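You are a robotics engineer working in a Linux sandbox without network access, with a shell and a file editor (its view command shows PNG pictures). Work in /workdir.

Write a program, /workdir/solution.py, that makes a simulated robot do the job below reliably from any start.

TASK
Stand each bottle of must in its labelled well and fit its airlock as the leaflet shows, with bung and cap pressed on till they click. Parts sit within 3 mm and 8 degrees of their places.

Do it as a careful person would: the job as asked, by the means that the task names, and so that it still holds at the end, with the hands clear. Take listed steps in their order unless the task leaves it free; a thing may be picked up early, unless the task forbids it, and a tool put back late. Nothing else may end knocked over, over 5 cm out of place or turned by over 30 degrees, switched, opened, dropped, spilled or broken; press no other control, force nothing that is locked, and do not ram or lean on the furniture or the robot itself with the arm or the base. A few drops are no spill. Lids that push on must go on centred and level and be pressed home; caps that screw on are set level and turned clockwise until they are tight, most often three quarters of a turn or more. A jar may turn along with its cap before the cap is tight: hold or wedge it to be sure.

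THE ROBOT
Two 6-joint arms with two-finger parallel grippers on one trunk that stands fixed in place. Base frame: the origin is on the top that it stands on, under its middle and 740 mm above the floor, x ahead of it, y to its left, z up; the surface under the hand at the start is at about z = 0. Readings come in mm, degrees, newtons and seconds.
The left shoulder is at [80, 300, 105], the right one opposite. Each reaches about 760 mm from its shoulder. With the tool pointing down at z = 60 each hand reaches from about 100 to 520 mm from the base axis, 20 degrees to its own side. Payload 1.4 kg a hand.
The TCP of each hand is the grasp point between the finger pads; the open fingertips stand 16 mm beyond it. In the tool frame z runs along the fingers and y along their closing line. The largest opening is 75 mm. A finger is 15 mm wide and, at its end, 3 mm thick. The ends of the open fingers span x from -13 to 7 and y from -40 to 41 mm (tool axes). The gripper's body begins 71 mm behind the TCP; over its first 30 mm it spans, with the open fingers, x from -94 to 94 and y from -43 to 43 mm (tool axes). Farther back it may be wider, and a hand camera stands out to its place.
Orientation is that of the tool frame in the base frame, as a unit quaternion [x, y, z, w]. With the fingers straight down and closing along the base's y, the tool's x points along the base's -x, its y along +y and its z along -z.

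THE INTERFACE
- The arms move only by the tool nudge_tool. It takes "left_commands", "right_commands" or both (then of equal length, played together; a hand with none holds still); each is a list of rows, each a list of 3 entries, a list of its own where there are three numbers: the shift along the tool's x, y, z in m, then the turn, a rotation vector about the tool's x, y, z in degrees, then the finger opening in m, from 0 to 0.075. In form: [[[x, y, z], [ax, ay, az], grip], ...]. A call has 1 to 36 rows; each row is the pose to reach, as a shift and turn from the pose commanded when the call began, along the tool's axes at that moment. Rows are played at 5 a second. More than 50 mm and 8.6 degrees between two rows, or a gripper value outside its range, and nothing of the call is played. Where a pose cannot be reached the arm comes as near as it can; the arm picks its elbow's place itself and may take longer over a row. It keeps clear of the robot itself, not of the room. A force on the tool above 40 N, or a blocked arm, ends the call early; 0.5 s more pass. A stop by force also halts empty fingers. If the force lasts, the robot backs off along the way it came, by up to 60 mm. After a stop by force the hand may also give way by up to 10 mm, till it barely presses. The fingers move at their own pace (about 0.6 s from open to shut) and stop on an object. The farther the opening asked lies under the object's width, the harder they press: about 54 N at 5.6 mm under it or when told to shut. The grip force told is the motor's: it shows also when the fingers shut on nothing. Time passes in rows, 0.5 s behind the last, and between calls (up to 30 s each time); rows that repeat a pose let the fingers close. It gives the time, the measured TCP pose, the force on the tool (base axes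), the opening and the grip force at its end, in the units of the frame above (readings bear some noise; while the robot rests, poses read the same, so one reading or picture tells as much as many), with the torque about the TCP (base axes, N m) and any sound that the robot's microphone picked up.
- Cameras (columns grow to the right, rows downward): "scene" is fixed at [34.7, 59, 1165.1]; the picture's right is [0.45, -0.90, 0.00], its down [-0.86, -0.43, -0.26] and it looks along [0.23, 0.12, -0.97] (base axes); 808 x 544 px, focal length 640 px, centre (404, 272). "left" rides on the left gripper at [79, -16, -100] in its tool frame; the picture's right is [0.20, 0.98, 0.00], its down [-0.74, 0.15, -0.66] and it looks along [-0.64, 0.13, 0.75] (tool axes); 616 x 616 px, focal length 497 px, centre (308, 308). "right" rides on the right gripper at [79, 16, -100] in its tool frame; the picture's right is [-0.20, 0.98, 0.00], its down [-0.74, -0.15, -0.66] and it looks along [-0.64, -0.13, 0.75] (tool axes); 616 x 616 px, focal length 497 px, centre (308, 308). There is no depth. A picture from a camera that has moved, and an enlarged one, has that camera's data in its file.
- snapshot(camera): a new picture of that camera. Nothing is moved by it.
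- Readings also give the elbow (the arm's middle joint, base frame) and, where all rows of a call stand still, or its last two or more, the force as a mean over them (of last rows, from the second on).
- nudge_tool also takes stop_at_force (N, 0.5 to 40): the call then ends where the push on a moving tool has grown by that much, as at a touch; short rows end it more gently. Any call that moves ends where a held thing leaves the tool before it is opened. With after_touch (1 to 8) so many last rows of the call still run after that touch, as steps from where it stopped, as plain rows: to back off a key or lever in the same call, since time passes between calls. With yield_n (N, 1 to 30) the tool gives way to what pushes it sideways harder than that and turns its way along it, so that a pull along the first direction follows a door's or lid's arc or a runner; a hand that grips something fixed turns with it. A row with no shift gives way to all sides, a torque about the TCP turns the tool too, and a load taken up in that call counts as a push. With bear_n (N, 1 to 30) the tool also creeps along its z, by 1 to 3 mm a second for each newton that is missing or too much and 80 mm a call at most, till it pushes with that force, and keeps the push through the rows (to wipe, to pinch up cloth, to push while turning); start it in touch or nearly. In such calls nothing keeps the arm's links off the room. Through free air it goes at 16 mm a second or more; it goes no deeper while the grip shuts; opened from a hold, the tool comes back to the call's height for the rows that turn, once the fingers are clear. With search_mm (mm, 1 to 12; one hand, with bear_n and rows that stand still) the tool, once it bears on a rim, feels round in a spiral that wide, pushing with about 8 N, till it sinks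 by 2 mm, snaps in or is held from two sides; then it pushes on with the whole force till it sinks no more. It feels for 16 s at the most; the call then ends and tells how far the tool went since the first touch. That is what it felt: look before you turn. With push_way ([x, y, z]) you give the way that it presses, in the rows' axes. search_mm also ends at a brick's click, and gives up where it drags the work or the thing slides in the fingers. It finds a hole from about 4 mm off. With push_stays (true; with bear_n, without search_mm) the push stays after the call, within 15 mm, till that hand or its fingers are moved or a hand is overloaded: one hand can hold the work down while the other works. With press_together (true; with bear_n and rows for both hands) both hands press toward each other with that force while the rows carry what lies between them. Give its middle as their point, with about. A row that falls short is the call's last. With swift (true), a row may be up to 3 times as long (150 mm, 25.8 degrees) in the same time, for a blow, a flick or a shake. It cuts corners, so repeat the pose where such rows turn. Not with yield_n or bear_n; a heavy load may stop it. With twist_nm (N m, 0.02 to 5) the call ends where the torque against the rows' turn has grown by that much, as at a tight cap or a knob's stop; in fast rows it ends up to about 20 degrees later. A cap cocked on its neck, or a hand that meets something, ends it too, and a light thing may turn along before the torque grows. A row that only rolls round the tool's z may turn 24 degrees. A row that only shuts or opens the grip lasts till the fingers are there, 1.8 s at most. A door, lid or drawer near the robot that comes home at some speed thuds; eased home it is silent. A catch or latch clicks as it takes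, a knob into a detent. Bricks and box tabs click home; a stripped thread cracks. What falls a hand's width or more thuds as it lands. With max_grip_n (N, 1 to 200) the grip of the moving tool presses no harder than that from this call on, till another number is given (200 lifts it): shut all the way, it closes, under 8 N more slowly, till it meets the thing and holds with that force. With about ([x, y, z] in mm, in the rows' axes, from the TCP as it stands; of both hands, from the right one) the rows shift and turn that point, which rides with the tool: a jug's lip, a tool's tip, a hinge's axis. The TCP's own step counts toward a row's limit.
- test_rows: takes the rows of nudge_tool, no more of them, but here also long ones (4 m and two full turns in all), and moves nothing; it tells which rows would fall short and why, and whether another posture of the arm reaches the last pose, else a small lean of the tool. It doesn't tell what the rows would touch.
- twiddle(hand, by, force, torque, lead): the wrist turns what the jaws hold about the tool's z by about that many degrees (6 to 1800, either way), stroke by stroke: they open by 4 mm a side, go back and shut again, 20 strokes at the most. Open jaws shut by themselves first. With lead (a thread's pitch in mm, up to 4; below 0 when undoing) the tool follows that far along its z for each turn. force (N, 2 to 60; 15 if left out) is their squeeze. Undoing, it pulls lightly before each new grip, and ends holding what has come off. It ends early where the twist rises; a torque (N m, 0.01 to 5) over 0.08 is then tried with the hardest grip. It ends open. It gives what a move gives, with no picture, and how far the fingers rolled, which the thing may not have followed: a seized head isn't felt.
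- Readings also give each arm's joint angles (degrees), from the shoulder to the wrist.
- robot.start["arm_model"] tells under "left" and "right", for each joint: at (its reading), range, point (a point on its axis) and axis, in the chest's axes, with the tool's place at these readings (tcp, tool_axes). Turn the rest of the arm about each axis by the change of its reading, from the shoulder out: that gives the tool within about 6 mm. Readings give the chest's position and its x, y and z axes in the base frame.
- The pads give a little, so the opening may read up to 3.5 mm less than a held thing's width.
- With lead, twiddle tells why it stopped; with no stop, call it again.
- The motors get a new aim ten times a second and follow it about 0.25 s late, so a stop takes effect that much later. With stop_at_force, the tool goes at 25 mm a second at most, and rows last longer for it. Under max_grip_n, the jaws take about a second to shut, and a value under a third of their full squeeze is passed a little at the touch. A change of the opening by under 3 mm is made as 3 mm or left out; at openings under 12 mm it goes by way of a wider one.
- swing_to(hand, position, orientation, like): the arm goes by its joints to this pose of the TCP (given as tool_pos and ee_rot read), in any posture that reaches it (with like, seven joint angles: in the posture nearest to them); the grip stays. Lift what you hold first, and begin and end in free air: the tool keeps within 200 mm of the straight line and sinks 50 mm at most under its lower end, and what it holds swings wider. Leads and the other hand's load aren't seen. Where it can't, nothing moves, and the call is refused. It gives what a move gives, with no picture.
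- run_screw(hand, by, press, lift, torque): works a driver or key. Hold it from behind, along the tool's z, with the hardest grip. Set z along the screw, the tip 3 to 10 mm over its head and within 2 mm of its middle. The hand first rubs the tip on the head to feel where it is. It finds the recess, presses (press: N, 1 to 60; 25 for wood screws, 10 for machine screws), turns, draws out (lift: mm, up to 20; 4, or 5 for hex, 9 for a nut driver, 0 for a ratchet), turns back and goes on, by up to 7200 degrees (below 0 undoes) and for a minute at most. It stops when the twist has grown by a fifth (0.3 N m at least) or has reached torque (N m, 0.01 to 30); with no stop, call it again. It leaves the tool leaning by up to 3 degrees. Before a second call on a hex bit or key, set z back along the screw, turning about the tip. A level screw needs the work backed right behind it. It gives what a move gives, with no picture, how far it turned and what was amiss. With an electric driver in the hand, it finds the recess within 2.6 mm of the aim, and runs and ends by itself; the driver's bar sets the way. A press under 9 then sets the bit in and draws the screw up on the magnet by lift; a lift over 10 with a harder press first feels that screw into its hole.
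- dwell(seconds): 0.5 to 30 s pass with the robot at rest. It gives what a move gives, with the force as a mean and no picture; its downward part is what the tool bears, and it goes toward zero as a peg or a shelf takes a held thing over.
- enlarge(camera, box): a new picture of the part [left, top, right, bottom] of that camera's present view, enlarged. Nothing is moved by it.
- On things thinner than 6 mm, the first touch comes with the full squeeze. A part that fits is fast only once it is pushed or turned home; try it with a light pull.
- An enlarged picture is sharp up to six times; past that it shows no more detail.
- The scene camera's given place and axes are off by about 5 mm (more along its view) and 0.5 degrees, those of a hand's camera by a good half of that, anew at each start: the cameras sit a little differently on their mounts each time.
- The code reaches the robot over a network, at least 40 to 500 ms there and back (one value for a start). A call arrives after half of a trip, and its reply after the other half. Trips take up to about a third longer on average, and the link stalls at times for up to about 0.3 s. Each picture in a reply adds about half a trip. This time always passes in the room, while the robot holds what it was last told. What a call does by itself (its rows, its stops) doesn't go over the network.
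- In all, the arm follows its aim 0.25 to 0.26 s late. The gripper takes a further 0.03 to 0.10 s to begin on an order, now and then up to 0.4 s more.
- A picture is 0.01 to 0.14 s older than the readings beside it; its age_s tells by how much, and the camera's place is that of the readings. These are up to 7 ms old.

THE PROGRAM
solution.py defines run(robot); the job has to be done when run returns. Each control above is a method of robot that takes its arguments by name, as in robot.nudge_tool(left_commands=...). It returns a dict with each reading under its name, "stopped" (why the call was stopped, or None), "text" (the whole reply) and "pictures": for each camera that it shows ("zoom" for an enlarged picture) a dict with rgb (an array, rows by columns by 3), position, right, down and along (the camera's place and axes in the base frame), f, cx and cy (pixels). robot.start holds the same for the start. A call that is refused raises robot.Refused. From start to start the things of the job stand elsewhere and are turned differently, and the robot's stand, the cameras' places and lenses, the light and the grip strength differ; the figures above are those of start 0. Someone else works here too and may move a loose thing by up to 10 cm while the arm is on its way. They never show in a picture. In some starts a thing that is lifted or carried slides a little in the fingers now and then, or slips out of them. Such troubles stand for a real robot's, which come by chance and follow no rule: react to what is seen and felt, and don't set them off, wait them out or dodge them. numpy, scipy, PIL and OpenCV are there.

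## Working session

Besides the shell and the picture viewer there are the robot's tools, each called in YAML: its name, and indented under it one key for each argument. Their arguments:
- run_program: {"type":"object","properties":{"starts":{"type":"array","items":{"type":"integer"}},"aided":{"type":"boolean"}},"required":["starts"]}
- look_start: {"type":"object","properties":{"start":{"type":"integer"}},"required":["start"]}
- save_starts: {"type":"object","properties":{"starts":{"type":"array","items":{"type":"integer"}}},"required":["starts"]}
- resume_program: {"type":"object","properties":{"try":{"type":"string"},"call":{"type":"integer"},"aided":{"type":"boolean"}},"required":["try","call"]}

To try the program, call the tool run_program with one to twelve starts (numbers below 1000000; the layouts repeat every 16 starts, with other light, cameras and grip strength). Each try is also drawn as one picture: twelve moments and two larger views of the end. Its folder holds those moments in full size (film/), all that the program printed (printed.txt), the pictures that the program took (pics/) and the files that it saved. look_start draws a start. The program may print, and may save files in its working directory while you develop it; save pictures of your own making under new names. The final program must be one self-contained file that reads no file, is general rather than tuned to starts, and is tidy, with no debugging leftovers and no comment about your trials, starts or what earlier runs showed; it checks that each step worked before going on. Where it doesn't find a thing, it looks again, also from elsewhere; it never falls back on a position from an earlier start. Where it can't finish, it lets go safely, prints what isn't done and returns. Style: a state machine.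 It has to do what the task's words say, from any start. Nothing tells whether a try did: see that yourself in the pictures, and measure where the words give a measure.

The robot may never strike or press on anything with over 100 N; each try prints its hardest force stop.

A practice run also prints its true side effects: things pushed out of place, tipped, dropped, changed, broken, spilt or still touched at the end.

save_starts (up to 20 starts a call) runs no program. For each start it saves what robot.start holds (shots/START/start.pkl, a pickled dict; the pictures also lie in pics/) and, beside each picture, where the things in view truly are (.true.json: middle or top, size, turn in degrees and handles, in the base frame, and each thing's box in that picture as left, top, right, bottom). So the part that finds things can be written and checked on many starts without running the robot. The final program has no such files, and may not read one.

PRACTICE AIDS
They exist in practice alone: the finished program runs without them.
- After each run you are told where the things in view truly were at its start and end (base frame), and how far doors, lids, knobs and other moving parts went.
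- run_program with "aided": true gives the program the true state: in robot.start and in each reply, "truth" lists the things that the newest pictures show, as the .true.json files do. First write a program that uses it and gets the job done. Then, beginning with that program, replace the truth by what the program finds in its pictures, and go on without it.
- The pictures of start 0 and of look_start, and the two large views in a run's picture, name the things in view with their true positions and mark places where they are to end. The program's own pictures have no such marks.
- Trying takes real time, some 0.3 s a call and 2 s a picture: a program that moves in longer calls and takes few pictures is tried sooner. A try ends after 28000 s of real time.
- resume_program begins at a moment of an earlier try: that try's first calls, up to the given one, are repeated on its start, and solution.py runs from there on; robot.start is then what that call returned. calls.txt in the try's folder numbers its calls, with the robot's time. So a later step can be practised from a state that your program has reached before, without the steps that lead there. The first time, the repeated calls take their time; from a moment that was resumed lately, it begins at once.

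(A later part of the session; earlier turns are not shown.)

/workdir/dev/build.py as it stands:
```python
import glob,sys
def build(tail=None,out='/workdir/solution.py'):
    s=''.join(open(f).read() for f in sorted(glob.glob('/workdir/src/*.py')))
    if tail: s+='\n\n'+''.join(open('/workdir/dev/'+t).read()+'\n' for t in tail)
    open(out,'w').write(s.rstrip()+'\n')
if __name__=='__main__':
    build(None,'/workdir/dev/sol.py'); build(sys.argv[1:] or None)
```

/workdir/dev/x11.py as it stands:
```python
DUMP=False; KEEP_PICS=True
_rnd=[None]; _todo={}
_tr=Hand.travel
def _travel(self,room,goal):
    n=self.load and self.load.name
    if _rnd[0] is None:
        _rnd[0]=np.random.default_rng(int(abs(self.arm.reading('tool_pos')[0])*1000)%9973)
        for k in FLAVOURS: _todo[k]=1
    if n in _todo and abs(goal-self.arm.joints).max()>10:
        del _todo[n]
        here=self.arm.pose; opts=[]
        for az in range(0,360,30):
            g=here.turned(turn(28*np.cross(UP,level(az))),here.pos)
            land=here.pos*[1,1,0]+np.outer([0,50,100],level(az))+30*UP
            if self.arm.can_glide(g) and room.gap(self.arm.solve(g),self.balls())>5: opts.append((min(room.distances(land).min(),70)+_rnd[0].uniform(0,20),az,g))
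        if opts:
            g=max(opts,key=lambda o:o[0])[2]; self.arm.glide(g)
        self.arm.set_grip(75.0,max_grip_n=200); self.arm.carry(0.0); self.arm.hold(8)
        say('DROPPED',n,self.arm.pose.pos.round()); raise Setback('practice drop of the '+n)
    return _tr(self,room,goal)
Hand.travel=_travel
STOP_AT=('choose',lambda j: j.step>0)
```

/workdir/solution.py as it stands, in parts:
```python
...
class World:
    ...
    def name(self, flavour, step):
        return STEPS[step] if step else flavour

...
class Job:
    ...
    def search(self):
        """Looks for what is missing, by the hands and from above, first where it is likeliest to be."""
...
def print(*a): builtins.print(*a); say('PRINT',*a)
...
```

resume_program:
  try: "053_start197"
  call: 443

```text
start 197: the program ran to its end; ended at 1109 s after 178 calls; force stops 0; side effects: none; picture: runs/054_start197/film.png
truly, at the start (base frame, mm): bottle holder middle [256.0, -52.0, 19.0], turned -20.0 degrees; plum must bottle middle [207.0, 289.0, 71.0], turned 127.0 degrees; airlock cup middle [236.0, -277.0, 32.0], turned 98.0 degrees; airlock bell middle [276.0, -183.0, 17.0], turned -92.0 degrees; grape must bottle middle [443.0, 400.0, 71.0], turned -159.0 degrees; airlock cup middle [208.0, -399.0, 32.0], turned -6.0 degrees; airlock bell middle [544.0, -444.0, 17.0], turned -109.0 degrees; quince must bottle middle [197.0, 110.0, 71.0], turned 112.0 degrees; airlock cup middle [150.0, -275.0, 32.0], turned 118.0 degrees; airlock bell middle [318.0, -234.0, 17.0], turned -7.0 degrees; rubber bung middle [403.0, 198.0, 14.0], turned 34.0 degrees; airlock cap middle [286.0, -535.0, 12.0], turned -93.0 degrees; rubber bung middle [317.0, 132.0, 14.0], turned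 -2.0 degrees; airlock cap middle [305.0, -453.0, 12.0], turned 156.0 degrees; rubber bung middle [400.0, 125.0, 14.0], turned -81.0 degrees; airlock cap middle [351.0, -357.0, 12.0], turned 36.0 degrees
truly, at the end (base frame, mm): bottle holder middle [256.0, -52.0, 19.0], turned -20.0 degrees; plum must bottle middle [166.0, -18.0, 81.0], turned 85.0 degrees; airlock cup middle [236.0, -277.0, 32.0], turned 98.0 degrees; airlock bell middle [276.0, -183.0, 17.0], turned -92.0 degrees; grape must bottle middle [255.0, -53.0, 81.0], turned 130.0 degrees; airlock cup middle [208.0, -399.0, 32.0], turned -6.0 degrees; airlock bell middle [544.0, -444.0, 17.0], turned -109.0 degrees; quince must bottle middle [346.0, -85.0, 81.0], turned -123.0 degrees; airlock cup middle [150.0, -275.0, 32.0], turned 118.0 degrees; airlock bell middle [318.0, -234.0, 17.0], turned -7.0 degrees; rubber bung middle [346.0, -85.0, 150.0], turned -3.0 degrees; airlock cap middle [286.0, -535.0, 12.0], turned -93.0 degrees; rubber bung middle [166.0, -18.0, 150.0], turned -71.0 degrees; airlock cap middle [305.0, -453.0, 12.0], turned 156.0 degrees; rubber bung middle [255.0, -53.0, 150.0], turned 74.0 degrees; airlock cap middle [351.0, -357.0, 12.0], turned 36.0 degrees
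Setback in fetch: the bung is not to be seen where it should be
Setback in fetch: the bung is not to be seen where it should be
```

```bash
cd /workdir && sed -e "s/for k in FLAVOURS: _todo\[k\]=1/_todo['plum']=1/" -e "s/turn(28\*/turn(42*/" dev/x11.py > dev/x13.py && python3 dev/build.py devlog.py trace.py x13.py && grep -n "42\*\|plum'\]" solution.py | tail -3 | cut -c1-120
```

```text
3132:        _todo['plum']=1
3137:            g=here.turned(turn(42*np.cross(UP,level(az))),here.pos)
```

run_program:
  starts: [300,301,297,298]

```text
start 300: the program ran to its end; ended at 752 s after 322 calls; force stops 0; side effects: none; picture: runs/055_start300/film.png
truly, at the start (base frame, mm): bottle holder middle [294.0, -24.0, 19.0], turned -86.0 degrees; plum must bottle middle [503.0, -3.0, 71.0], turned -56.0 degrees; airlock cup middle [152.0, -146.0, 32.0], turned -50.0 degrees; airlock bell middle [208.0, -76.0, 17.0], turned 70.0 degrees; grape must bottle middle [356.0, 378.0, 71.0], turned -38.0 degrees; airlock cup middle [401.0, -127.0, 32.0], turned 142.0 degrees; airlock bell middle [86.0, -133.0, 17.0], turned 155.0 degrees; quince must bottle middle [504.0, 122.0, 71.0], turned -76.0 degrees; airlock bell middle [504.0, -91.0, 17.0], turned -157.0 degrees; rubber bung middle [399.0, 192.0, 14.0], turned -83.0 degrees; airlock cap middle [275.0, -342.0, 12.0], turned -100.0 degrees; rubber bung middle [473.0, 375.0, 14.0], turned 66.0 degrees; airlock cap middle [371.0, -253.0, 12.0], turned -117.0 degrees; airlock cap middle [300.0, -253.0, 12.0], turned 105.0 degrees; airlock holder middle [440.0, -320.0, 15.0], turned -90.0 degrees; leaflet middle [692.0, 65.0, 133.0], turned -85.0 degrees
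truly, at the end (base frame, mm): bottle holder middle [294.0, -24.0, 19.0], turned -86.0 degrees; plum must bottle middle [286.0, 71.0, 81.0], turned 47.0 degrees; airlock cup middle [152.0, -146.0, 32.0], turned -50.0 degrees; airlock bell middle [208.0, -76.0, 17.0], turned 70.0 degrees; grape must bottle middle [295.0, -26.0, 81.0], turned -103.0 degrees; airlock cup middle [401.0, -127.0, 32.0], turned 142.0 degrees; airlock bell middle [86.0, -133.0, 17.0], turned 155.0 degrees; quince must bottle middle [300.0, -119.0, 81.0], turned -93.0 degrees; airlock cup middle [367.0, -494.0, 32.0], turned 54.0 degrees; airlock bell middle [504.0, -91.0, 17.0], turned -157.0 degrees; rubber bung middle [399.0, 192.0, 14.0], turned -83.0 degrees; airlock cap middle [275.0, -342.0, 12.0], turned -100.0 degrees; rubber bung middle [473.0, 375.0, 14.0], turned 66.0 degrees; airlock cap middle [371.0, -253.0, 12.0], turned -117.0 degrees; rubber bung middle [267.0, 270.0, 14.0], turned 118.0 degrees; airlock cap middle [300.0, -253.0, 12.0], turned 105.0 degrees
Setback in carry: practice drop of the plum

start 301: the program ran to its end; ended at 985 s after 520 calls; force stops 0; side effects: none; picture: runs/055_start301/film.png
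truly, at the start (base frame, mm): bottle holder middle [295.0, 54.0, 19.0], turned -85.0 degrees; plum must bottle middle [273.0, 397.0, 71.0], turned 60.0 degrees; airlock cup middle [228.0, -206.0, 32.0], turned 74.0 degrees; airlock bell middle [433.0, -438.0, 17.0], turned 47.0 degrees; grape must bottle middle [214.0, 547.0, 71.0], turned 116.0 degrees; airlock cup middle [532.0, 56.0, 32.0], turned 160.0 degrees; airlock bell middle [187.0, -29.0, 17.0], turned 78.0 degrees; quince must bottle middle [496.0, 151.0, 71.0], turned -178.0 degrees; airlock cup middle [160.0, -286.0, 32.0], turned 16.0 degrees; airlock bell middle [230.0, -128.0, 17.0], turned -96.0 degrees; rubber bung middle [447.0, 247.0, 14.0], turned -147.0 degrees; airlock cap middle [344.0, -141.0, 12.0], turned -104.0 degrees; rubber bung middle [396.0, 95.0, 14.0], turned 159.0 degrees; airlock cap middle [508.0, -76.0, 12.0], turned 89.0 degrees; rubber bung middle [181.0, 211.0, 14.0], turned -28.0 degrees; airlock cap middle [227.0, -483.0, 12.0], turned 72.0 degrees
truly, at the end (base frame, mm): bottle holder middle [295.0, 54.0, 19.0], turned -85.0 degrees; plum must bottle middle [287.0, 148.0, 81.0], turned -168.0 degrees; airlock cup middle [228.0, -206.0, 32.0], turned 74.0 degrees; grape must bottle middle [294.0, 53.0, 81.0], turned 18.0 degrees; airlock cup middle [532.0, 56.0, 32.0], turned 160.0 degrees; airlock bell middle [187.0, -29.0, 17.0], turned 78.0 degrees; quince must bottle middle [302.0, -44.0, 81.0], turned 150.0 degrees; airlock cup middle [160.0, -286.0, 32.0], turned 16.0 degrees; airlock bell middle [230.0, -128.0, 17.0], turned -96.0 degrees; rubber bung middle [447.0, 247.0, 14.0], turned -147.0 degrees; airlock cap middle [344.0, -141.0, 12.0], turned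 -104.0 degrees; rubber bung middle [396.0, 95.0, 14.0], turned 159.0 degrees; airlock cap middle [508.0, -76.0, 12.0], turned 89.0 degrees; rubber bung middle [181.0, 211.0, 14.0], turned -28.0 degrees; airlock cap middle [227.0, -483.0, 12.0], turned 72.0 degrees; airlock holder middle [440.0, -270.0, 15.0], turned -90.0 degrees
Setback in carry: practice drop of the plum
Setback in fetch: the plum lies otherwise than it seemed
Setback in fetch: the plum is not to be seen where it should be
Setback in fetch: the left arm was stopped: stopped in row 6 (left hand): the held thing left the tool; the commanded pose is now the measured one

start 297: the program ran to its end; ended at 717 s after 316 calls; force stops 0; side effects: none; picture: runs/055_start297/film.png
truly, at the start (base frame, mm): bottle holder middle [301.0, 77.0, 19.0], turned 72.0 degrees; plum must bottle middle [428.0, 436.0, 71.0], turned 16.0 degrees; airlock cup middle [386.0, -152.0, 32.0], turned 125.0 degrees; airlock bell middle [434.0, -14.0, 17.0], turned 76.0 degrees; grape must bottle middle [179.0, 319.0, 71.0], turned 89.0 degrees; airlock cup middle [626.0, -254.0, 32.0], turned -172.0 degrees; airlock bell middle [347.0, -218.0, 17.0], turned 135.0 degrees; quince must bottle middle [456.0, 63.0, 71.0], turned 168.0 degrees; airlock cup middle [449.0, -104.0, 32.0], turned -152.0 degrees; airlock bell middle [371.0, -469.0, 17.0], turned 121.0 degrees; rubber bung middle [138.0, -8.0, 14.0], turned 8.0 degrees; airlock cap middle [187.0, -298.0, 12.0], turned -16.0 degrees; rubber bung middle [275.0, 404.0, 14.0], turned -89.0 degrees; airlock cap middle [256.0, -215.0, 12.0], turned -24.0 degrees; rubber bung middle [372.0, 303.0, 14.0], turned 138.0 degrees; airlock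 holder middle [440.0, -320.0, 15.0], turned -90.0 degrees
truly, at the end (base frame, mm): bottle holder middle [301.0, 77.0, 19.0], turned 72.0 degrees; plum must bottle middle [273.0, -16.0, 81.0], turned -65.0 degrees; airlock cup middle [386.0, -152.0, 32.0], turned 125.0 degrees; airlock bell middle [434.0, -14.0, 17.0], turned 76.0 degrees; grape must bottle middle [299.0, 77.0, 81.0], turned 19.0 degrees; airlock cup middle [626.0, -254.0, 32.0], turned -172.0 degrees; airlock bell middle [347.0, -218.0, 17.0], turned 135.0 degrees; quince must bottle middle [328.0, 168.0, 81.0], turned 172.0 degrees; airlock cup middle [449.0, -104.0, 32.0], turned -152.0 degrees; rubber bung middle [138.0, -8.0, 14.0], turned 8.0 degrees; airlock cap middle [187.0, -298.0, 12.0], turned -16.0 degrees; rubber bung middle [275.0, 404.0, 14.0], turned -89.0 degrees; airlock cap middle [256.0, -215.0, 12.0], turned -24.0 degrees; rubber bung middle [372.0, 303.0, 14.0], turned 138.0 degrees; airlock cap middle [256.0, -302.0, 12.0], turned -122.0 degrees; airlock holder middle [440.0, -320.0, 15.0], turned -90.0 degrees
Setback in carry: the left arm was stopped: stopped in row 14 (left hand): the held thing left the tool; the commanded pose is now the measured one

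start 298: the program ran to its end; ended at 654 s after 307 calls; force stops 0; side effects: none; picture: runs/055_start298/film.png
truly, at the start (base frame, mm): bottle holder middle [307.0, 204.0, 19.0], turned -89.0 degrees; plum must bottle middle [575.0, 485.0, 71.0], turned 37.0 degrees; airlock cup middle [537.0, -158.0, 32.0], turned 41.0 degrees; airlock bell middle [160.0, 24.0, 17.0], turned -172.0 degrees; grape must bottle middle [177.0, 417.0, 71.0], turned -58.0 degrees; airlock cup middle [161.0, -46.0, 32.0], turned -123.0 degrees; airlock bell middle [471.0, 172.0, 17.0], turned -129.0 degrees; quince must bottle middle [301.0, 561.0, 71.0], turned -50.0 degrees; airlock cup middle [535.0, -264.0, 32.0], turned 49.0 degrees; airlock bell middle [331.0, -30.0, 17.0], turned -142.0 degrees; rubber bung middle [186.0, 167.0, 14.0], turned -108.0 degrees; airlock cap middle [413.0, 142.0, 12.0], turned 73.0 degrees; rubber bung middle [402.0, 461.0, 14.0], turned -40.0 degrees; airlock cap middle [434.0, 65.0, 12.0], turned 87.0 degrees; rubber bung middle [121.0, 497.0, 14.0], turned -165.0 degrees; airlock cap middle [279.0, -125.0, 12.0], turned 7.0 degrees
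truly, at the end (base frame, mm): bottle holder middle [307.0, 204.0, 19.0], turned -89.0 degrees; plum must bottle middle [306.0, 298.0, 81.0], turned 38.0 degrees; airlock cup middle [537.0, -158.0, 32.0], turned 41.0 degrees; airlock bell middle [160.0, 24.0, 17.0], turned -172.0 degrees; grape must bottle middle [308.0, 205.0, 81.0], turned -139.0 degrees; airlock cup middle [161.0, -46.0, 32.0], turned -123.0 degrees; airlock bell middle [471.0, 172.0, 17.0], turned -129.0 degrees; quince must bottle middle [309.0, 110.0, 81.0], turned -139.0 degrees; airlock cup middle [535.0, -264.0, 32.0], turned 49.0 degrees; airlock bell middle [331.0, -30.0, 17.0], turned -142.0 degrees; rubber bung middle [186.0, 167.0, 14.0], turned -108.0 degrees; airlock cap middle [413.0, 142.0, 12.0], turned 73.0 degrees; rubber bung middle [402.0, 461.0, 14.0], turned -40.0 degrees; airlock cap middle [434.0, 65.0, 12.0], turned 87.0 degrees; rubber bung middle [121.0, 497.0, 14.0], turned -165.0 degrees; airlock cap middle [279.0, -125.0, 12.0], turned 7.0 degrees
Setback in carry: practice drop of the plum
```

```bash
cd /workdir && for s in 300 301 297 298; do echo == $s; grep -E "PRINT|MOVE|DROPPED|FOUND plum" runs/055_start$s/dev.txt | cut -c1-170; done
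```

```text
== 300
[88]   MOVE grape [359. 380.  71.] left tilt 35 cost 0.0+0.1 -> grape [296. -24.  10.]
[142]   MOVE quince [503. 123.  71.] right tilt 56 cost 0.4+4.0 -> quince [ 303. -120.   10.]
[206]   MOVE plum [506.  -3.  71.] left tilt 42 cost 0.1+0.7 -> plum [289.  72.  10.]
[209]   FOUND plum [-1.4 -1.9  0.7] lean [-0.2  0.2] blur 3.5
[226] DROPPED plum [505.  -3. 215.]
[226] PRINT Setback in carry: practice drop of the plum
[239]   MOVE plum [494.   6.  30.] left tilt -49 cost 0.7+4.0 -> None [410. 105.   0.]
[241]   FOUND plum [-2.5 -1.7  0.8] lean [-49.6  28.7] blur 3.5
[276]   MOVE plum [411. 104.  71.] left tilt 35 cost 0.0+0.1 -> plum [289.  72.  10.]
[278]   FOUND plum [3.4 0.2 0. ] lean [-0.1  0.2] blur 2.0
== 301
[121]   MOVE plum [274. 397.  71.] left tilt 35 cost 0.0+0.1 -> plum [285. 145.  10.]
[123]   FOUND plum [ 0.6  2.9 -1.2] lean [ 0.7 -0.4] blur 3.4
[138] DROPPED plum [279. 400. 182.]
[138] PRINT Setback in carry: practice drop of the plum
[152]   MOVE plum [297. 424.  30.] left tilt 91 cost 0.1+7.8 -> None [370. 185.  30.]
[155]   FOUND plum [-80.5 -91.5   6.2] lean [ -9.1 -56.3] blur 3.6
[155] PRINT Setback in fetch: the plum lies otherwise than it seemed
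[169]   MOVE plum [241. 397.  30.] left tilt 63 cost 4.3+0.2 -> None [410. 176.   0.]
[175] PRINT Setback in fetch: the plum is not to be seen where it should be
[206]   MOVE plum [259. 488.  30.] left tilt 140 cost 3.9+6.8 -> None [240. 346.  30.]
[208]   FOUND plum [ 1.3 -1.1  1. ] lean [11.2 56.2] blur 9.5
[244]   MOVE plum [296. 398.  30.] left tilt 91 cost 0.1+8.1 -> None [290. 447.  30.]
[246]   FOUND plum [ 3.2 -2.7 -2.3] lean [40.2 40.8] blur 2.0
[282]   MOVE plum [291. 377.  30.] left tilt 63 cost 1.9+0.2 -> None [370. 356.   0.]
[284]   FOUND plum [-0.5  1.3  0.4] lean [  0.  -57.3] blur 2.0
[320]   MOVE plum [375. 357.  71.] left tilt 35 cost 0.0+0.1 -> plum [287. 143.  10.]
[322]   FOUND plum [ 2.7  2.  -1.7] lean [ 0.3 -0.2] blur 2.0
[333] PRINT Setback in fetch: the left arm was stopped: stopped in row 6 (left hand): the held thing left the tool; the commanded pose is now the measured one
[346]   MOVE plum [381. 360.  71.] left tilt 28 cost 3.4+0.1 -> plum [287. 143.  10.]
[348]   FOUND plum [ 0.7  2.5 -0.9] lean [ 0.3 -0.5] blur 3.5
[409]   MOVE grape [214. 548.  71.] left tilt 35 cost 0.0+0.1 -> grape [294.  50.  10.]
[462]   MOVE quince [498. 151.  71.] left tilt 35 cost 0.0+0.1 -> quince [306. -45.  10.]
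== 297
[110]   MOVE quince [458.  64.  71.] left tilt 35 cost 0.0+0.1 -> quince [332. 165.  10.]
[162]   MOVE grape [181. 321.  71.] left tilt 21 cost 11.7+0.8 -> grape [302.  74.  10.]
[231]   MOVE plum [432. 438.  71.] left tilt 35 cost 0.0+0.1 -> plum [272. -17.  10.]
[233]   FOUND plum [-1.6  0.2  0.2] lean [-0.3 -0.6] blur 3.8
[249] PRINT Setback in carry: the left arm was stopped: stopped in row 14 (left hand): the held thing left the tool; the commanded pose is now the measured one
[262]   MOVE plum [454. 421.  71.] left tilt 35 cost 0.0+0.1 -> plum [272. -17.  10.]
[264]   FOUND plum [-1.8 -0.  -0.3] lean [-0.2 -0.5] blur 3.8
== 298
[94]   MOVE grape [178. 419.  71.] left tilt 28 cost 5.1+0.1 -> grape [310. 206.  10.]
[156]   MOVE plum [573. 487.  71.] left tilt 42 cost 0.2+0.7 -> plum [308. 302.  10.]
[158]   FOUND plum [4.3 1.4 1.4] lean [-0.1 -0.4] blur 3.4
[173] DROPPED plum [578. 485. 200.]
[173] PRINT Setback in carry: practice drop of the plum
[183]   MOVE plum [619. 426.  71.] left tilt 49 cost 0.0+2.1 -> plum [308. 302.  10.]
[185]   FOUND plum [ 3.2 -2.7  1.6] lean [-0.2 -0.3] blur 3.4
[254]   MOVE quince [300. 563.  71.] left tilt 35 cost 0.0+0.1 -> quince [312. 110.  10.]
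```

```bash
cd /workdir && python3 dev/build.py && cat > dev/lint.py <<'EOF'
import ast,re,collections
s=open('/workdir/solution.py').read(); t=ast.parse(s)
words=collections.Counter(re.findall(r'[A-Za-z_]\w*',s))
for n in ast.walk(t):
    if isinstance(n,(ast.FunctionDef,ast.ClassDef)) and words[n.name]<2 and not n.name.startswith('__'): print('unused def',n.name)
    if isinstance(n,ast.FunctionDef):
        loads={x.id for x in ast.walk(n) if isinstance(x,ast.Name) and isinstance(x.ctx,ast.Load)}
        for a in n.args.args:
            if a.arg not in loads and a.arg!='self': print('unused arg',n.name,a.arg)
        for x in ast.walk(n):
            if isinstance(x,ast.Name) and isinstance(x.ctx,ast.Store) and x.id not in loads and x.id!='_': print('unused local',n.name,x.id)
for n in t.body:
    if isinstance(n,ast.Assign):
        for x in ast.walk(n):
            if isinstance(x,ast.Name) and isinstance(x.ctx,ast.Store) and words[x.id]<2: print('unused const',x.id)
    if isinstance(n,(ast.Import,ast.ImportFrom)):
        for a in n.names:
            if words[a.asname or a.name]<2: print('unused import',a.name)
at_s={x.attr for x in ast.walk(t) if isinstance(x,ast.Attribute) and isinstance(x.ctx,ast.Store)}
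at_l={x.attr for x in ast.walk(t) if isinstance(x,ast.Attribute) and isinstance(x.ctx,ast.Load)}
print('attrs never read',at_s-at_l)
L=s.split('\n'); print(len(L),'lines; >120:',sum(len(l)>120 for l in L),'max',max(map(len,L)))
print([ (i+1,len(l)) for i,l in enumerate(L) if len(l)>125])
for i,l in enumerate(L):
    if re.search(r'\bopen\(|pickle|truth|trial|practice|debug|TODO|\btries\b|earlier run|start \d',l): print(i+1,l.strip()[:120])
EOF
python3 dev/lint.py
```

```text
unused def wrap
unused local find_leaflet total
unused local find_leaflet total
unused arg outline eye
unused arg outline step
unused arg corrected bend
attrs never read set()
2983 lines; >120: 24 max 130
[(465, 126), (1116, 127), (1560, 128), (1632, 126), (1898, 129), (2512, 126), (2700, 130)]
2465 def hover(self, site, gap, tolerance, tries=5, inserted=False):
2467 for _ in range(tries):
2923 """Raises the load off its seat, unless it turns out to be fast there; then tries again or lays it down."""
```

```bash
cd /workdir && cat src/50_vision.py | tail -n +290 && cat src/60_cameras.py
```

```text
    def middle(self):
        return self.pose.along(self.shape.top / 2)

    @property
    def lying(self):
        return self.pose.axis[2] < UPRIGHT

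    @property
    def upside_down(self):
        return self.pose.axis[2] < -0.5

    def hulls(self):
        return [self.pose.apply(cloud) for cloud in self.shape.hulls()]


def quality(thing):
    return thing.quality


def reversed_ends(shape, pose):
    """The pose in which a piece's body lies as it does now, but the other way round."""
    return pose @ Pose({CUP: 76.4, BOTTLE: 96.0}.get(shape, shape.top) * UP, about(0, 180.0))


def look_alikes(shape, pose):
    """The pose of a thing and, if it is lying, that with its ends exchanged."""
    return [pose] if pose.axis[2] > UPRIGHT else [pose, reversed_ends(shape, pose)]


def either_way(view, shape, pose, spread, lean):
    """Locates a thing that may lie the other way round. A bottle's ends are told apart by its neck."""
    def merit(result):
        neck = fit(view, Portion(shape, 100), result.pose, np.full(6, 0.1), [0.5]).support if shape is BOTTLE else 0.0
        return result.support + neck

    return max((locate(view, shape, guess, spread, lean) for guess in look_alikes(shape, pose)), key=merit)


def judged(view, kind, place):
    """The thing at a place that a scan found, rated by its colours, its edges and the table round it."""
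    pose = place @ kind.rest
    quality = rating(view, kind.probes, place.pos[None], np.array([heading(place.rot[:, 0])]))[0]
    if quality > 0.2:
        if kind.shape is BOTTLE and kind.yaws:
            result = either_way(view, BOTTLE, pose, 16.0, 8.0)
            quality *= min(result.sight / 0.7, 1.0) * np.clip(4 * result.support - 1.4, 0, 1)
        else:
            result = max((fit(view, kind.shape, guess, view.doubt) for guess in look_alikes(kind.shape, pose)), key=support)
        ground = view.project(pose.along(kind.shape.top / 2) * [1, 1, 0] + arc(kind.shape.radius + 22, 0, count=24))
        table = view.lookup(view.likeness("table"), ground)[view.shows(ground)]
        quality *= min(0.2 + result.support, 1.0) * min(0.3 + 2.5 * table.sum() / (len(table) + 1), 1.0)
        quality *= 0.6 + 0.4 * len(table) / len(ground)
        pose = result.pose
    return Thing(kind.name, pose, quality)


def detect(view, kinds, origins, least=0.3):
    """The things of these kinds in a view, best first. Each hides its pixels from those that follow."""
    options = [(judged(view, kind, place), kind, place) for kind in kinds for _, place in scan(view, kind, origins)]
    things = []
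    with view.masking():
        for thing, kind, place in sorted(options, key=lambda option: -option[0].quality):
            if things and thing.quality > least / 2:
                thing = judged(view, kind, place)
            if thing.quality > least:
                things.append(thing)
                view.hide(thing.hulls(), 1.5)
    return things


def find_leaflet(views):
    """The leaflet, from all views together: white and not the table on its face, and not white round it."""
    places = lattice(range(545, 790, 15), range(-510, 620, 15), range(-110, -69, 5))
    origins, turns = places * [1, 1, 0], about(2, places[:, 2])
    totals = np.zeros((2, 3, len(places)))
    for view in views:
        for total, (points, colour, _) in zip(totals, KINDS["leaflet"].probes):
            pixels = view.project(origins[:, None] + points @ turns.swapaxes(1, 2))
            shown = view.shows(pixels)
            total += [shown.sum(1)] + [(view.lookup(view.likeness(name), pixels) * shown).sum(1) for name in (colour, "table")]
        view.maps.clear()
    (count, white, table), (count_round, white_round, _) = totals
    score = (white - table) / (count + 10) - (white_round + 2) / (count_round + 5)
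    best = score.argmax()
    return Thing("leaflet", Pose(origins[best], turns[best])) if score[best] > 0.1 else None


def likely_shifts(view, shape, pose, spread, count):
    """The shifts across the line of sight, up to spread (mm), that lay most of an outline on edges."""
    scale = view.scale(pose.along(shape.pivot))
    _, pixels, normals = traced(view, shape, pose, max(5 / scale, shape.radius / 20))
    step = spread * scale / 12
    shifts = lattice(np.arange(-12, 13), np.arange(-12, 13), [0])[:, :2] * step
    soft = cv2.GaussianBlur(view.rgb, (0, 0), 0.5 * step)
    spots = pixels + shifts[:, None]
    inner, outer = (view.lookup(soft, spots + way * max(step, 1.5) * normals) for way in (-1, 1))
    shown = view.shows(spots)
    contrast = np.minimum(norm(inner - outer) / ((inner + outer).mean(-1) / 2 + 40), 0.3) ** 0.5
    score = (contrast * shown).sum(1) / (shown.sum(1) + 0.1 * len(pixels) + 1)
    score *= 1 - 0.15 * (norm(shifts) / (spread * scale)) ** 2
    for _ in range(count):
        shift = shifts[score.argmax()]
        score[norm(shifts - shift) < 4 * step] = 0.0
        yield view.eye.rot[:, :2] @ shift / scale


def locate(view, shape, pose, spread, lean=2.0):
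    """Fits a shape that lies within about spread (mm) and lean (degrees) of pose."""
    local = min(spread / 2, 0.12 * shape.radius + 1)
    starts = [pose]
    if spread > 2 * local:
        starts += [pose.shifted(shift) for shift in likely_shifts(view, shape, pose, spread, 4)]
    results = []
    for start in starts:
        for share in (1.0, 0.5):
            start = anneal(view, shape, start, share * np.repeat([local, lean], 3))
        results.append(fit(view, shape, start, np.repeat([spread, lean], 3), (1.0, 0.7, 0.5, 0.4, 0.3), pose))
    return max(results, key=lambda result: result.support * min(result.sight / 0.2, 1.0)
               - 0.03 * (norm(result.pose.along(shape.pivot) - pose.along(shape.pivot)) / spread) ** 2)


def track(view, shape, pose, spread=4.0, lean=1.5):
    """Fits a shape that should lie close to pose, but may have slid."""
    near, far = (locate(view, shape, pose, scale * spread, scale * lean) for scale in (1, 3))
    return far if far.support > near.support + 0.06 else near


def silhouette_match(view, name, pose):
    """How well a piece's silhouette can be laid on its colour by a small shift along the table, and that pose."""
    shape = KINDS[name].shape
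    middle = pose.along(shape.top / 2)
    centre, step = view.project(middle), 1.5 * view.scale(middle)
    inside = np.zeros((61, 61), np.uint8)
    for cloud in shape.hulls():
        corners = np.round((view.project(pose.apply(cloud)) - centre) / step + 30).astype(np.int32)
        cv2.fillConvexPoly(inside, cv2.convexHull(corners), 1)
    ring = cv2.dilate(inside, np.ones((7, 7), np.uint8)) - inside
    pixels = centre + step * np.stack(np.meshgrid(*[np.arange(-45, 46)] * 2), -1)
    seen = np.where(view.shows(pixels), view.lookup(view.likeness(BODY_COLOURS[name]), pixels), 0.4)
    scores = cv2.matchTemplate(np.float32(seen), np.float32(inside / inside.sum() - ring / ring.sum()), cv2.TM_CCORR)
    _, score, _, best = cv2.minMaxLoc(scores)
    return score, pose.shifted(view.ground(centre + step * (np.array(best) - 15), middle[2]) - middle)


def tumbled(view, name, place):
    """A piece near a place of the table, in whatever pose it has come to rest."""
    shape = KINDS[name].shape

    def fitted(guess):
        result = locate(view, shape, guess, 3.0, 7.0)
        propped = 0.35 < abs(result.pose.axis[2]) < 0.94
        match, _ = silhouette_match(view, name, result.pose)
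        merit = (1 + match) / 2 * (0.2 + 0.8 * result.support) * min(result.sight / 0.8, 1.0)
        return Thing(name, result.pose, merit - 0.04 * propped, stray=True)

    guesses = [silhouette_match(view, name, resting(shape, axis).shifted(place * [1, 1, 0])) for axis in TUMBLES]
    things = [fitted(pose) for _, pose in guesses[:2] + sorted(guesses[2:], key=lambda guess: -guess[0])[:10]]
    things += [fitted(reversed_ends(shape, thing.pose)) for thing in sorted(things, key=quality)[-3:]]
    return max(things, key=quality)


def detect_strays(view, name):
    """The pieces of this name that lie anyhow, found from the patches of their colour."""
    shape, things = KINDS[name].shape, []
    coloured = (view.likeness(BODY_COLOURS[name]) > 0.5) & (view.hidden == 0)
    _, _, sizes, centres = cv2.connectedComponentsWithStats(coloured.astype(np.uint8))
    for area, centre in zip(sizes[1:, cv2.CC_STAT_AREA], centres[1:]):
        place = view.ground(centre, shape.radius)
        share = area / view.scale(place) ** 2 / (2 * shape.radius * shape.top)
        if 0.3 < share < 4.0 and view.covers(place) and 0 < place[0] < 760:
            things.append(tumbled(view, name, place))
    return [thing for thing in things if thing.quality > 0.4]


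def could_hold(view, pose, flavour):
    """Whether the colour of the must in the bottle at pose fits this flavour about as well as any."""
    foot, yaw = pose.along(90) - 90 * UP, heading(pose.pos - view.eye.pos)
    fits = {name: rating(view, KINDS[name].probes[1:2], foot[None], np.array([yaw]), False)[0] for name in FLAVOURS}
    return fits[flavour] > max(fits.values()) - 0.1


def read_labels(view, holder):
    """The wells by flavour, as far as the dots on their labels show."""
    eye = holder.local(view.eye.pos) - 18 * UP
    side, wells = np.sign(eye[1]), {}
    for well in WELLS:
        dot, paper = (view.project(holder.apply(points)) for points in label(well, side))
        if abs(eye[1]) - 48 < 0.25 * norm(eye) or not view.shows(dot).all() or view.shows(paper).mean() < 0.4:
            continue
        shade = tone(*(np.median(view.lookup(view.rgb, pixels[view.shows(pixels)]), 0) for pixels in (dot, paper)))
        for flavour, box in DOTS.items():
            if shade[0] < -0.15 and all(low < value < high for value, (low, high) in zip(shade[1:], box)):
                if flavour in wells:
                    return {}
                wells[flavour] = well
    return wells


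def mosaic(link, camera, whole, low, high, scale, boxes):
    """The part of a whole picture between the pixels low and high, magnified by scale and overlaid with enlarged
    pictures of the boxes. These are sharper and better exposed; they are brought to one brightness."""
    focal, centre = scale * whole["f"], scale * (np.array([whole["cx"], whole["cy"]]) - low)
    size = (scale * (np.array(high) - low)).astype(int).tolist()

    def laid_out(picture):
        share = focal / picture["f"]
        shift = centre - 0.5 - share * np.array(optics(picture)[1])
        return cv2.warpAffine(picture["rgb"].astype(np.float32), np.column_stack([share * np.eye(2), shift]), size,
                              borderValue=[np.nan] * 3)

    rgb = np.nan_to_num(laid_out(whole), nan=100.0)
    for box in boxes:
        part = laid_out(link.picture(camera, box))
        covered = np.isfinite(part).all(2)
        old, new = rgb[covered][::50] + 1, part[covered][::50] + 1
        unclipped = np.maximum(old, new) <= max(np.median(np.maximum(old, new)), 235)
        rgb[covered] = part[covered] * np.median(old[unclipped] / new[unclipped])
    return {**whole, "rgb": rgb, "f": focal, "cx": centre[0], "cy": centre[1]}


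class Fingers:
    """The edges of both open fingers as the hand's camera sees them, in tool axes."""

    OUTER = np.array([[8.2, 1.7, 14.0], [8.8, 6.6, -15.2], [10.2, 21.2, -52.0]])
    INNER = np.array([[6.3, 0.0, 15.0], [-4.0, 0.0, 15.0], [-16.3, -0.2, 0.5], [-44.0, 1.5, -32.0]])
    radius, pivot = 50.0, 0.0

    def __init__(self, opening):
        self.opening = opening

    def both(self, points):
        return [(points + [0, self.opening / 2, 0]) * [1, sign, 1] for sign in (1, -1)]

    def outline(self, eye, step):
        """Tangents run so that the picture's normals point from the fingers into the open."""
        points, tangents = [], []
        for line, sense in ((self.OUTER[:2], 1), (self.INNER, -1)):
            for corners, sign in zip(self.both(line), (sense, -sense)):
                for a, b in zip(corners, corners[1:]):
                    points.append(a + np.linspace(0.08, 0.85, 10)[:, None] * (b - a))
                    tangents.append(np.tile(sign * unit(b - a), (10, 1)))
        return np.vstack(points), np.vstack(tangents)

    def hulls(self):
        tip = np.vstack([self.OUTER[:2], self.INNER[:3], [[-29, 0, -15], [-29, 6.6, -15], [8.8, 0, -15]]])
        root = np.vstack([tip[[1, 5, 6, 7]], lattice((-70, 11), (0, 27), (-62, -72))])
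        return self.both(tip) + self.both(root) + [lattice((-90, 8), (-75, 75), (-58, -90))]


class HandCamera:
    """A hand's camera. Its views are placed by the arm's readings, so what it measures relative to
    the tool is exact even where those are off. error: the arm's zero."""

    LIKELY_ERROR = np.array([0.6, 0.6, 0.6, 3.0, 2.5, 3.0])
    LIKELY_BEND = np.array([0.3, 0.3, 0.3, 0.5, 0.4, 0.4])

    def __init__(self, arm):
        picture = arm.link.picture(arm.hand)
        self.arm, self.error = arm, arm.zero
        self.mount, self.support = arm.read_pose.inverse() @ camera_pose(picture), 0.6
        self.optics = optics(picture)

    def corrected(self, view, error, bend=0.0):
        return correction(self.arm.hand, view.joints, error, bend) @ view.told

    def lens(self, tool):
        return Lens(tool @ self.mount, *self.optics)

    def frame(self, points):
        """The square part of the picture that holds these points."""
        lens = self.lens(self.arm.pose)
        pixels = np.clip(lens.project(points), 0, lens.size)
        side = int(np.clip(np.ptp(pixels, axis=0).max(), lens.size[0] / 6 + 1, lens.size[0]))
        corner = np.clip((pixels.max(0) + pixels.min(0) - side) / 2, 0, lens.size - side).astype(int)
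        return [*corner, *(corner + side)] if side < 0.9 * lens.size[0] else None

    def view(self, picture):
        view = View(picture, self, self.arm.read_pose @ self.mount, self.arm.read_joints)
        view.hide([self.arm.pose.apply(cloud) for cloud in Fingers(self.arm.opening).hulls()], 0.7)
        return view

    def look(self, points=None):
        """A view of these points, or the whole view."""
        return self.view(self.arm.link.picture(self.arm.hand, None if points is None else self.frame(points)))

    def survey(self):
        """The whole view, with the part beyond the fingers taken apart so that they do not set its exposure."""
        link, size = self.arm.link, np.array(self.optics[2])
        side = int(0.52 * size[0])
        boxes = [0, 0, side, side], [size[0] - side, 0, size[0], side]
        return self.view(mosaic(link, self.arm.hand, link.picture(self.arm.hand), (0, 0), size * [1, 0.8], 1.4, boxes))

    def calibrate(self):
        """Finds how the camera sits on its mount from the outline of the open fingers; the best fit counts."""
        view = View(self.arm.link.picture(self.arm.hand), told=self.mount)
        fingers = Fingers(self.arm.opening)
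        points, _, normals = traced(view, fingers, Pose(np.zeros(3)), 1.0)
        local = lattice(np.arange(-8, 8.1, 0.8), np.arange(-8, 8.1, 0.8), np.arange(-18, 18.1, 2))
        shifts = local @ self.mount.rot.T
        pixels = view.project(points + shifts[:, None])
        light = cv2.GaussianBlur(np.log(view.rgb.mean(2) + 20), (0, 0), 2.0)
        contrast = abs(view.lookup(light, pixels + 3 * normals) - view.lookup(light, pixels - 3 * normals))
        guess = Pose(shifts[(np.minimum(contrast, 0.5).mean(1) - 0.0004 * norm(local * [1, 1, 0.5]) ** 2).argmax()])
        result = fit(view, fingers, guess, [3, 3, 3, 0.1, 0.1, 0.1], (1.5, 1.0, 0.7, 0.5))
        if result.support > self.support:
            self.mount, self.support = result.pose.inverse() @ self.mount, result.support


class SceneCamera:
    """The fixed camera. error: how far (mm, degrees) it sits off its told pose, in its own axes."""

    LIKELY_ERROR = np.array([2.5, 2.5, 6.0, 0.27, 0.27, 0.27])

    def __init__(self, link):
        self.link, self.error = link, np.zeros(6)

    def corrected(self, view, error, bend=0.0):
        return view.told @ Pose(error[:3], turn(error[3:]))

    def survey(self):
        """A view of the table with about a pixel for each mm."""
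        whole = self.link.picture("scene")
        lens = Lens(camera_pose(whole), *optics(whole))
        pixels = np.clip(lens.project(lattice((0, 780), (-800, 900), (0, 200))), 0, lens.size)
        low, high = pixels.min(0), pixels.max(0)
        zoom = np.clip(1.0 / lens.scale([300, 0, 0]), 1.84, 5.0)
        tile = lens.size / zoom
        counts = np.ceil((high - low) / (0.96 * tile)).astype(int)
        corners = np.clip(list(itertools.product(*map(np.linspace, low, np.maximum(high - tile, low), counts))),
                          0, lens.size - tile)
        return View(mosaic(self.link, "scene", whole, low, high, 1.08 * zoom, np.hstack([corners, corners + tile])), self)


class Sightings:
    """The things found in some views, as points and upright axes in the axes of their cameras."""

    def __init__(self, views):
        rows = []
        for index, view in enumerate(views):
            for thing in view.found:
                shape, big = thing.shape, thing.shape in (BOTTLE, HOLDER)
                spots = [[x, 0, shape.top] for x in WELLS[::2]] if shape is HOLDER else [[0, 0, shape.pivot]]
                for spot in spots if thing.quality > 0.35 and thing.name in (*PIECES, "holder") else ():
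                    point, lying = thing.pose.apply(spot), (view.eye @ thing.pose).axis[2] < UPRIGHT
                    pixel = norm(point) / view.focal
                    rows.append((index, thing.name, point, thing.pose.axis, shape.radius if lying else spot[2],
                                 np.hypot(2.5 if view.close else 1.0, 0.7 * pixel),
                                 norm(point) * (0.5 * pixel / shape.radius if view.close else 0.2), big and view.close))
        self.count = len(rows)
        (self.view, self.name, self.point, self.axis,
         self.height, self.across, self.along, self.upright) = map(np.array, zip(*rows) if rows else [[]] * 8)

    def placed(self, eyes):
        """The points, the lines of sight to them and the axes, in the base frame."""
        pos, rot = np.array([eye.pos for eye in eyes])[self.view], np.array([eye.rot for eye in eyes])[self.view]
        rays, axes = ((rot @ vectors[..., None])[..., 0] for vectors in (self.point, self.axis))
        return pos + rays, unit(rays), axes

    def misfit(self, eyes, slack):
        """A function of the eyes that tells how far the things are from standing upright on the table, and at
        one place in all views. Sightings are paired as they lie now, give or take slack (mm)."""
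        points, rays, _ = self.placed(eyes)
        spreads = (np.hypot(self.across, slack)[:, None, None] ** 2 * np.eye(3)
                   + self.along[:, None, None] ** 2 * rays[:, :, None] * rays[:, None])
        first, second = np.nonzero((self.name[:, None] == self.name) & (self.view[:, None] < self.view))
        scales = np.linalg.inv(np.linalg.cholesky(spreads[first] + spreads[second]))
        apart = norm((scales @ (points[first] - points[second])[..., None])[..., 0])
        rivals = ((first[:, None] == first) & (self.view[second][:, None] == self.view[second])
                  | (second[:, None] == second) & (self.view[first][:, None] == self.view[first]))
        paired = (apart < 4) & ~(rivals & (apart < apart[:, None])).any(1)
        first, second, scales = first[paired], second[paired], scales[paired]

        def misses(eyes):
            points, _, axes = self.placed(eyes)
            return np.concatenate([(scales @ (points[first] - points[second])[..., None]).ravel(),
                                   (points[:, 2] - self.height) / np.sqrt(spreads[:, 2, 2]),
                                   np.degrees(axes[self.upright, :2]).ravel() / np.hypot(0.7, slack / 8)])
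        return misses


def adjust(cameras, views):
    """Finds the errors of the cameras' poses from the things found in their views. Each view of a hand
    lies a little off besides, as its arm bends."""
    sightings, close = Sightings(views), [view for view in views if view.close]
    likely = np.array([camera.LIKELY_ERROR for camera in cameras] + [HandCamera.LIKELY_BEND] * len(close))

    def eyes(shares):
        errors = dict(zip(cameras + close, shares.reshape(likely.shape) * likely))
        return [view.camera.corrected(view, errors[view.camera], errors.get(view)) for view in views]

    def softened(misses):
        return np.sign(misses) * 2 * np.sqrt(np.log1p(np.square(misses / 2)))

    shares = np.zeros(likely.size)
    for slack in (30.0, 15.0, 7.0, 3.0, 0.0) if sightings.count else ():
        misses = sightings.misfit(eyes(shares), slack)
        shares = least_squares(lambda shares: np.append(softened(misses(eyes(shares))), shares), shares, max_nfev=6).x
    for camera, error in zip(cameras, shares.reshape(likely.shape) * likely):
        camera.error[:] = error
    for view, eye in zip(views, eyes(shares)):
        view.eye = eye
```

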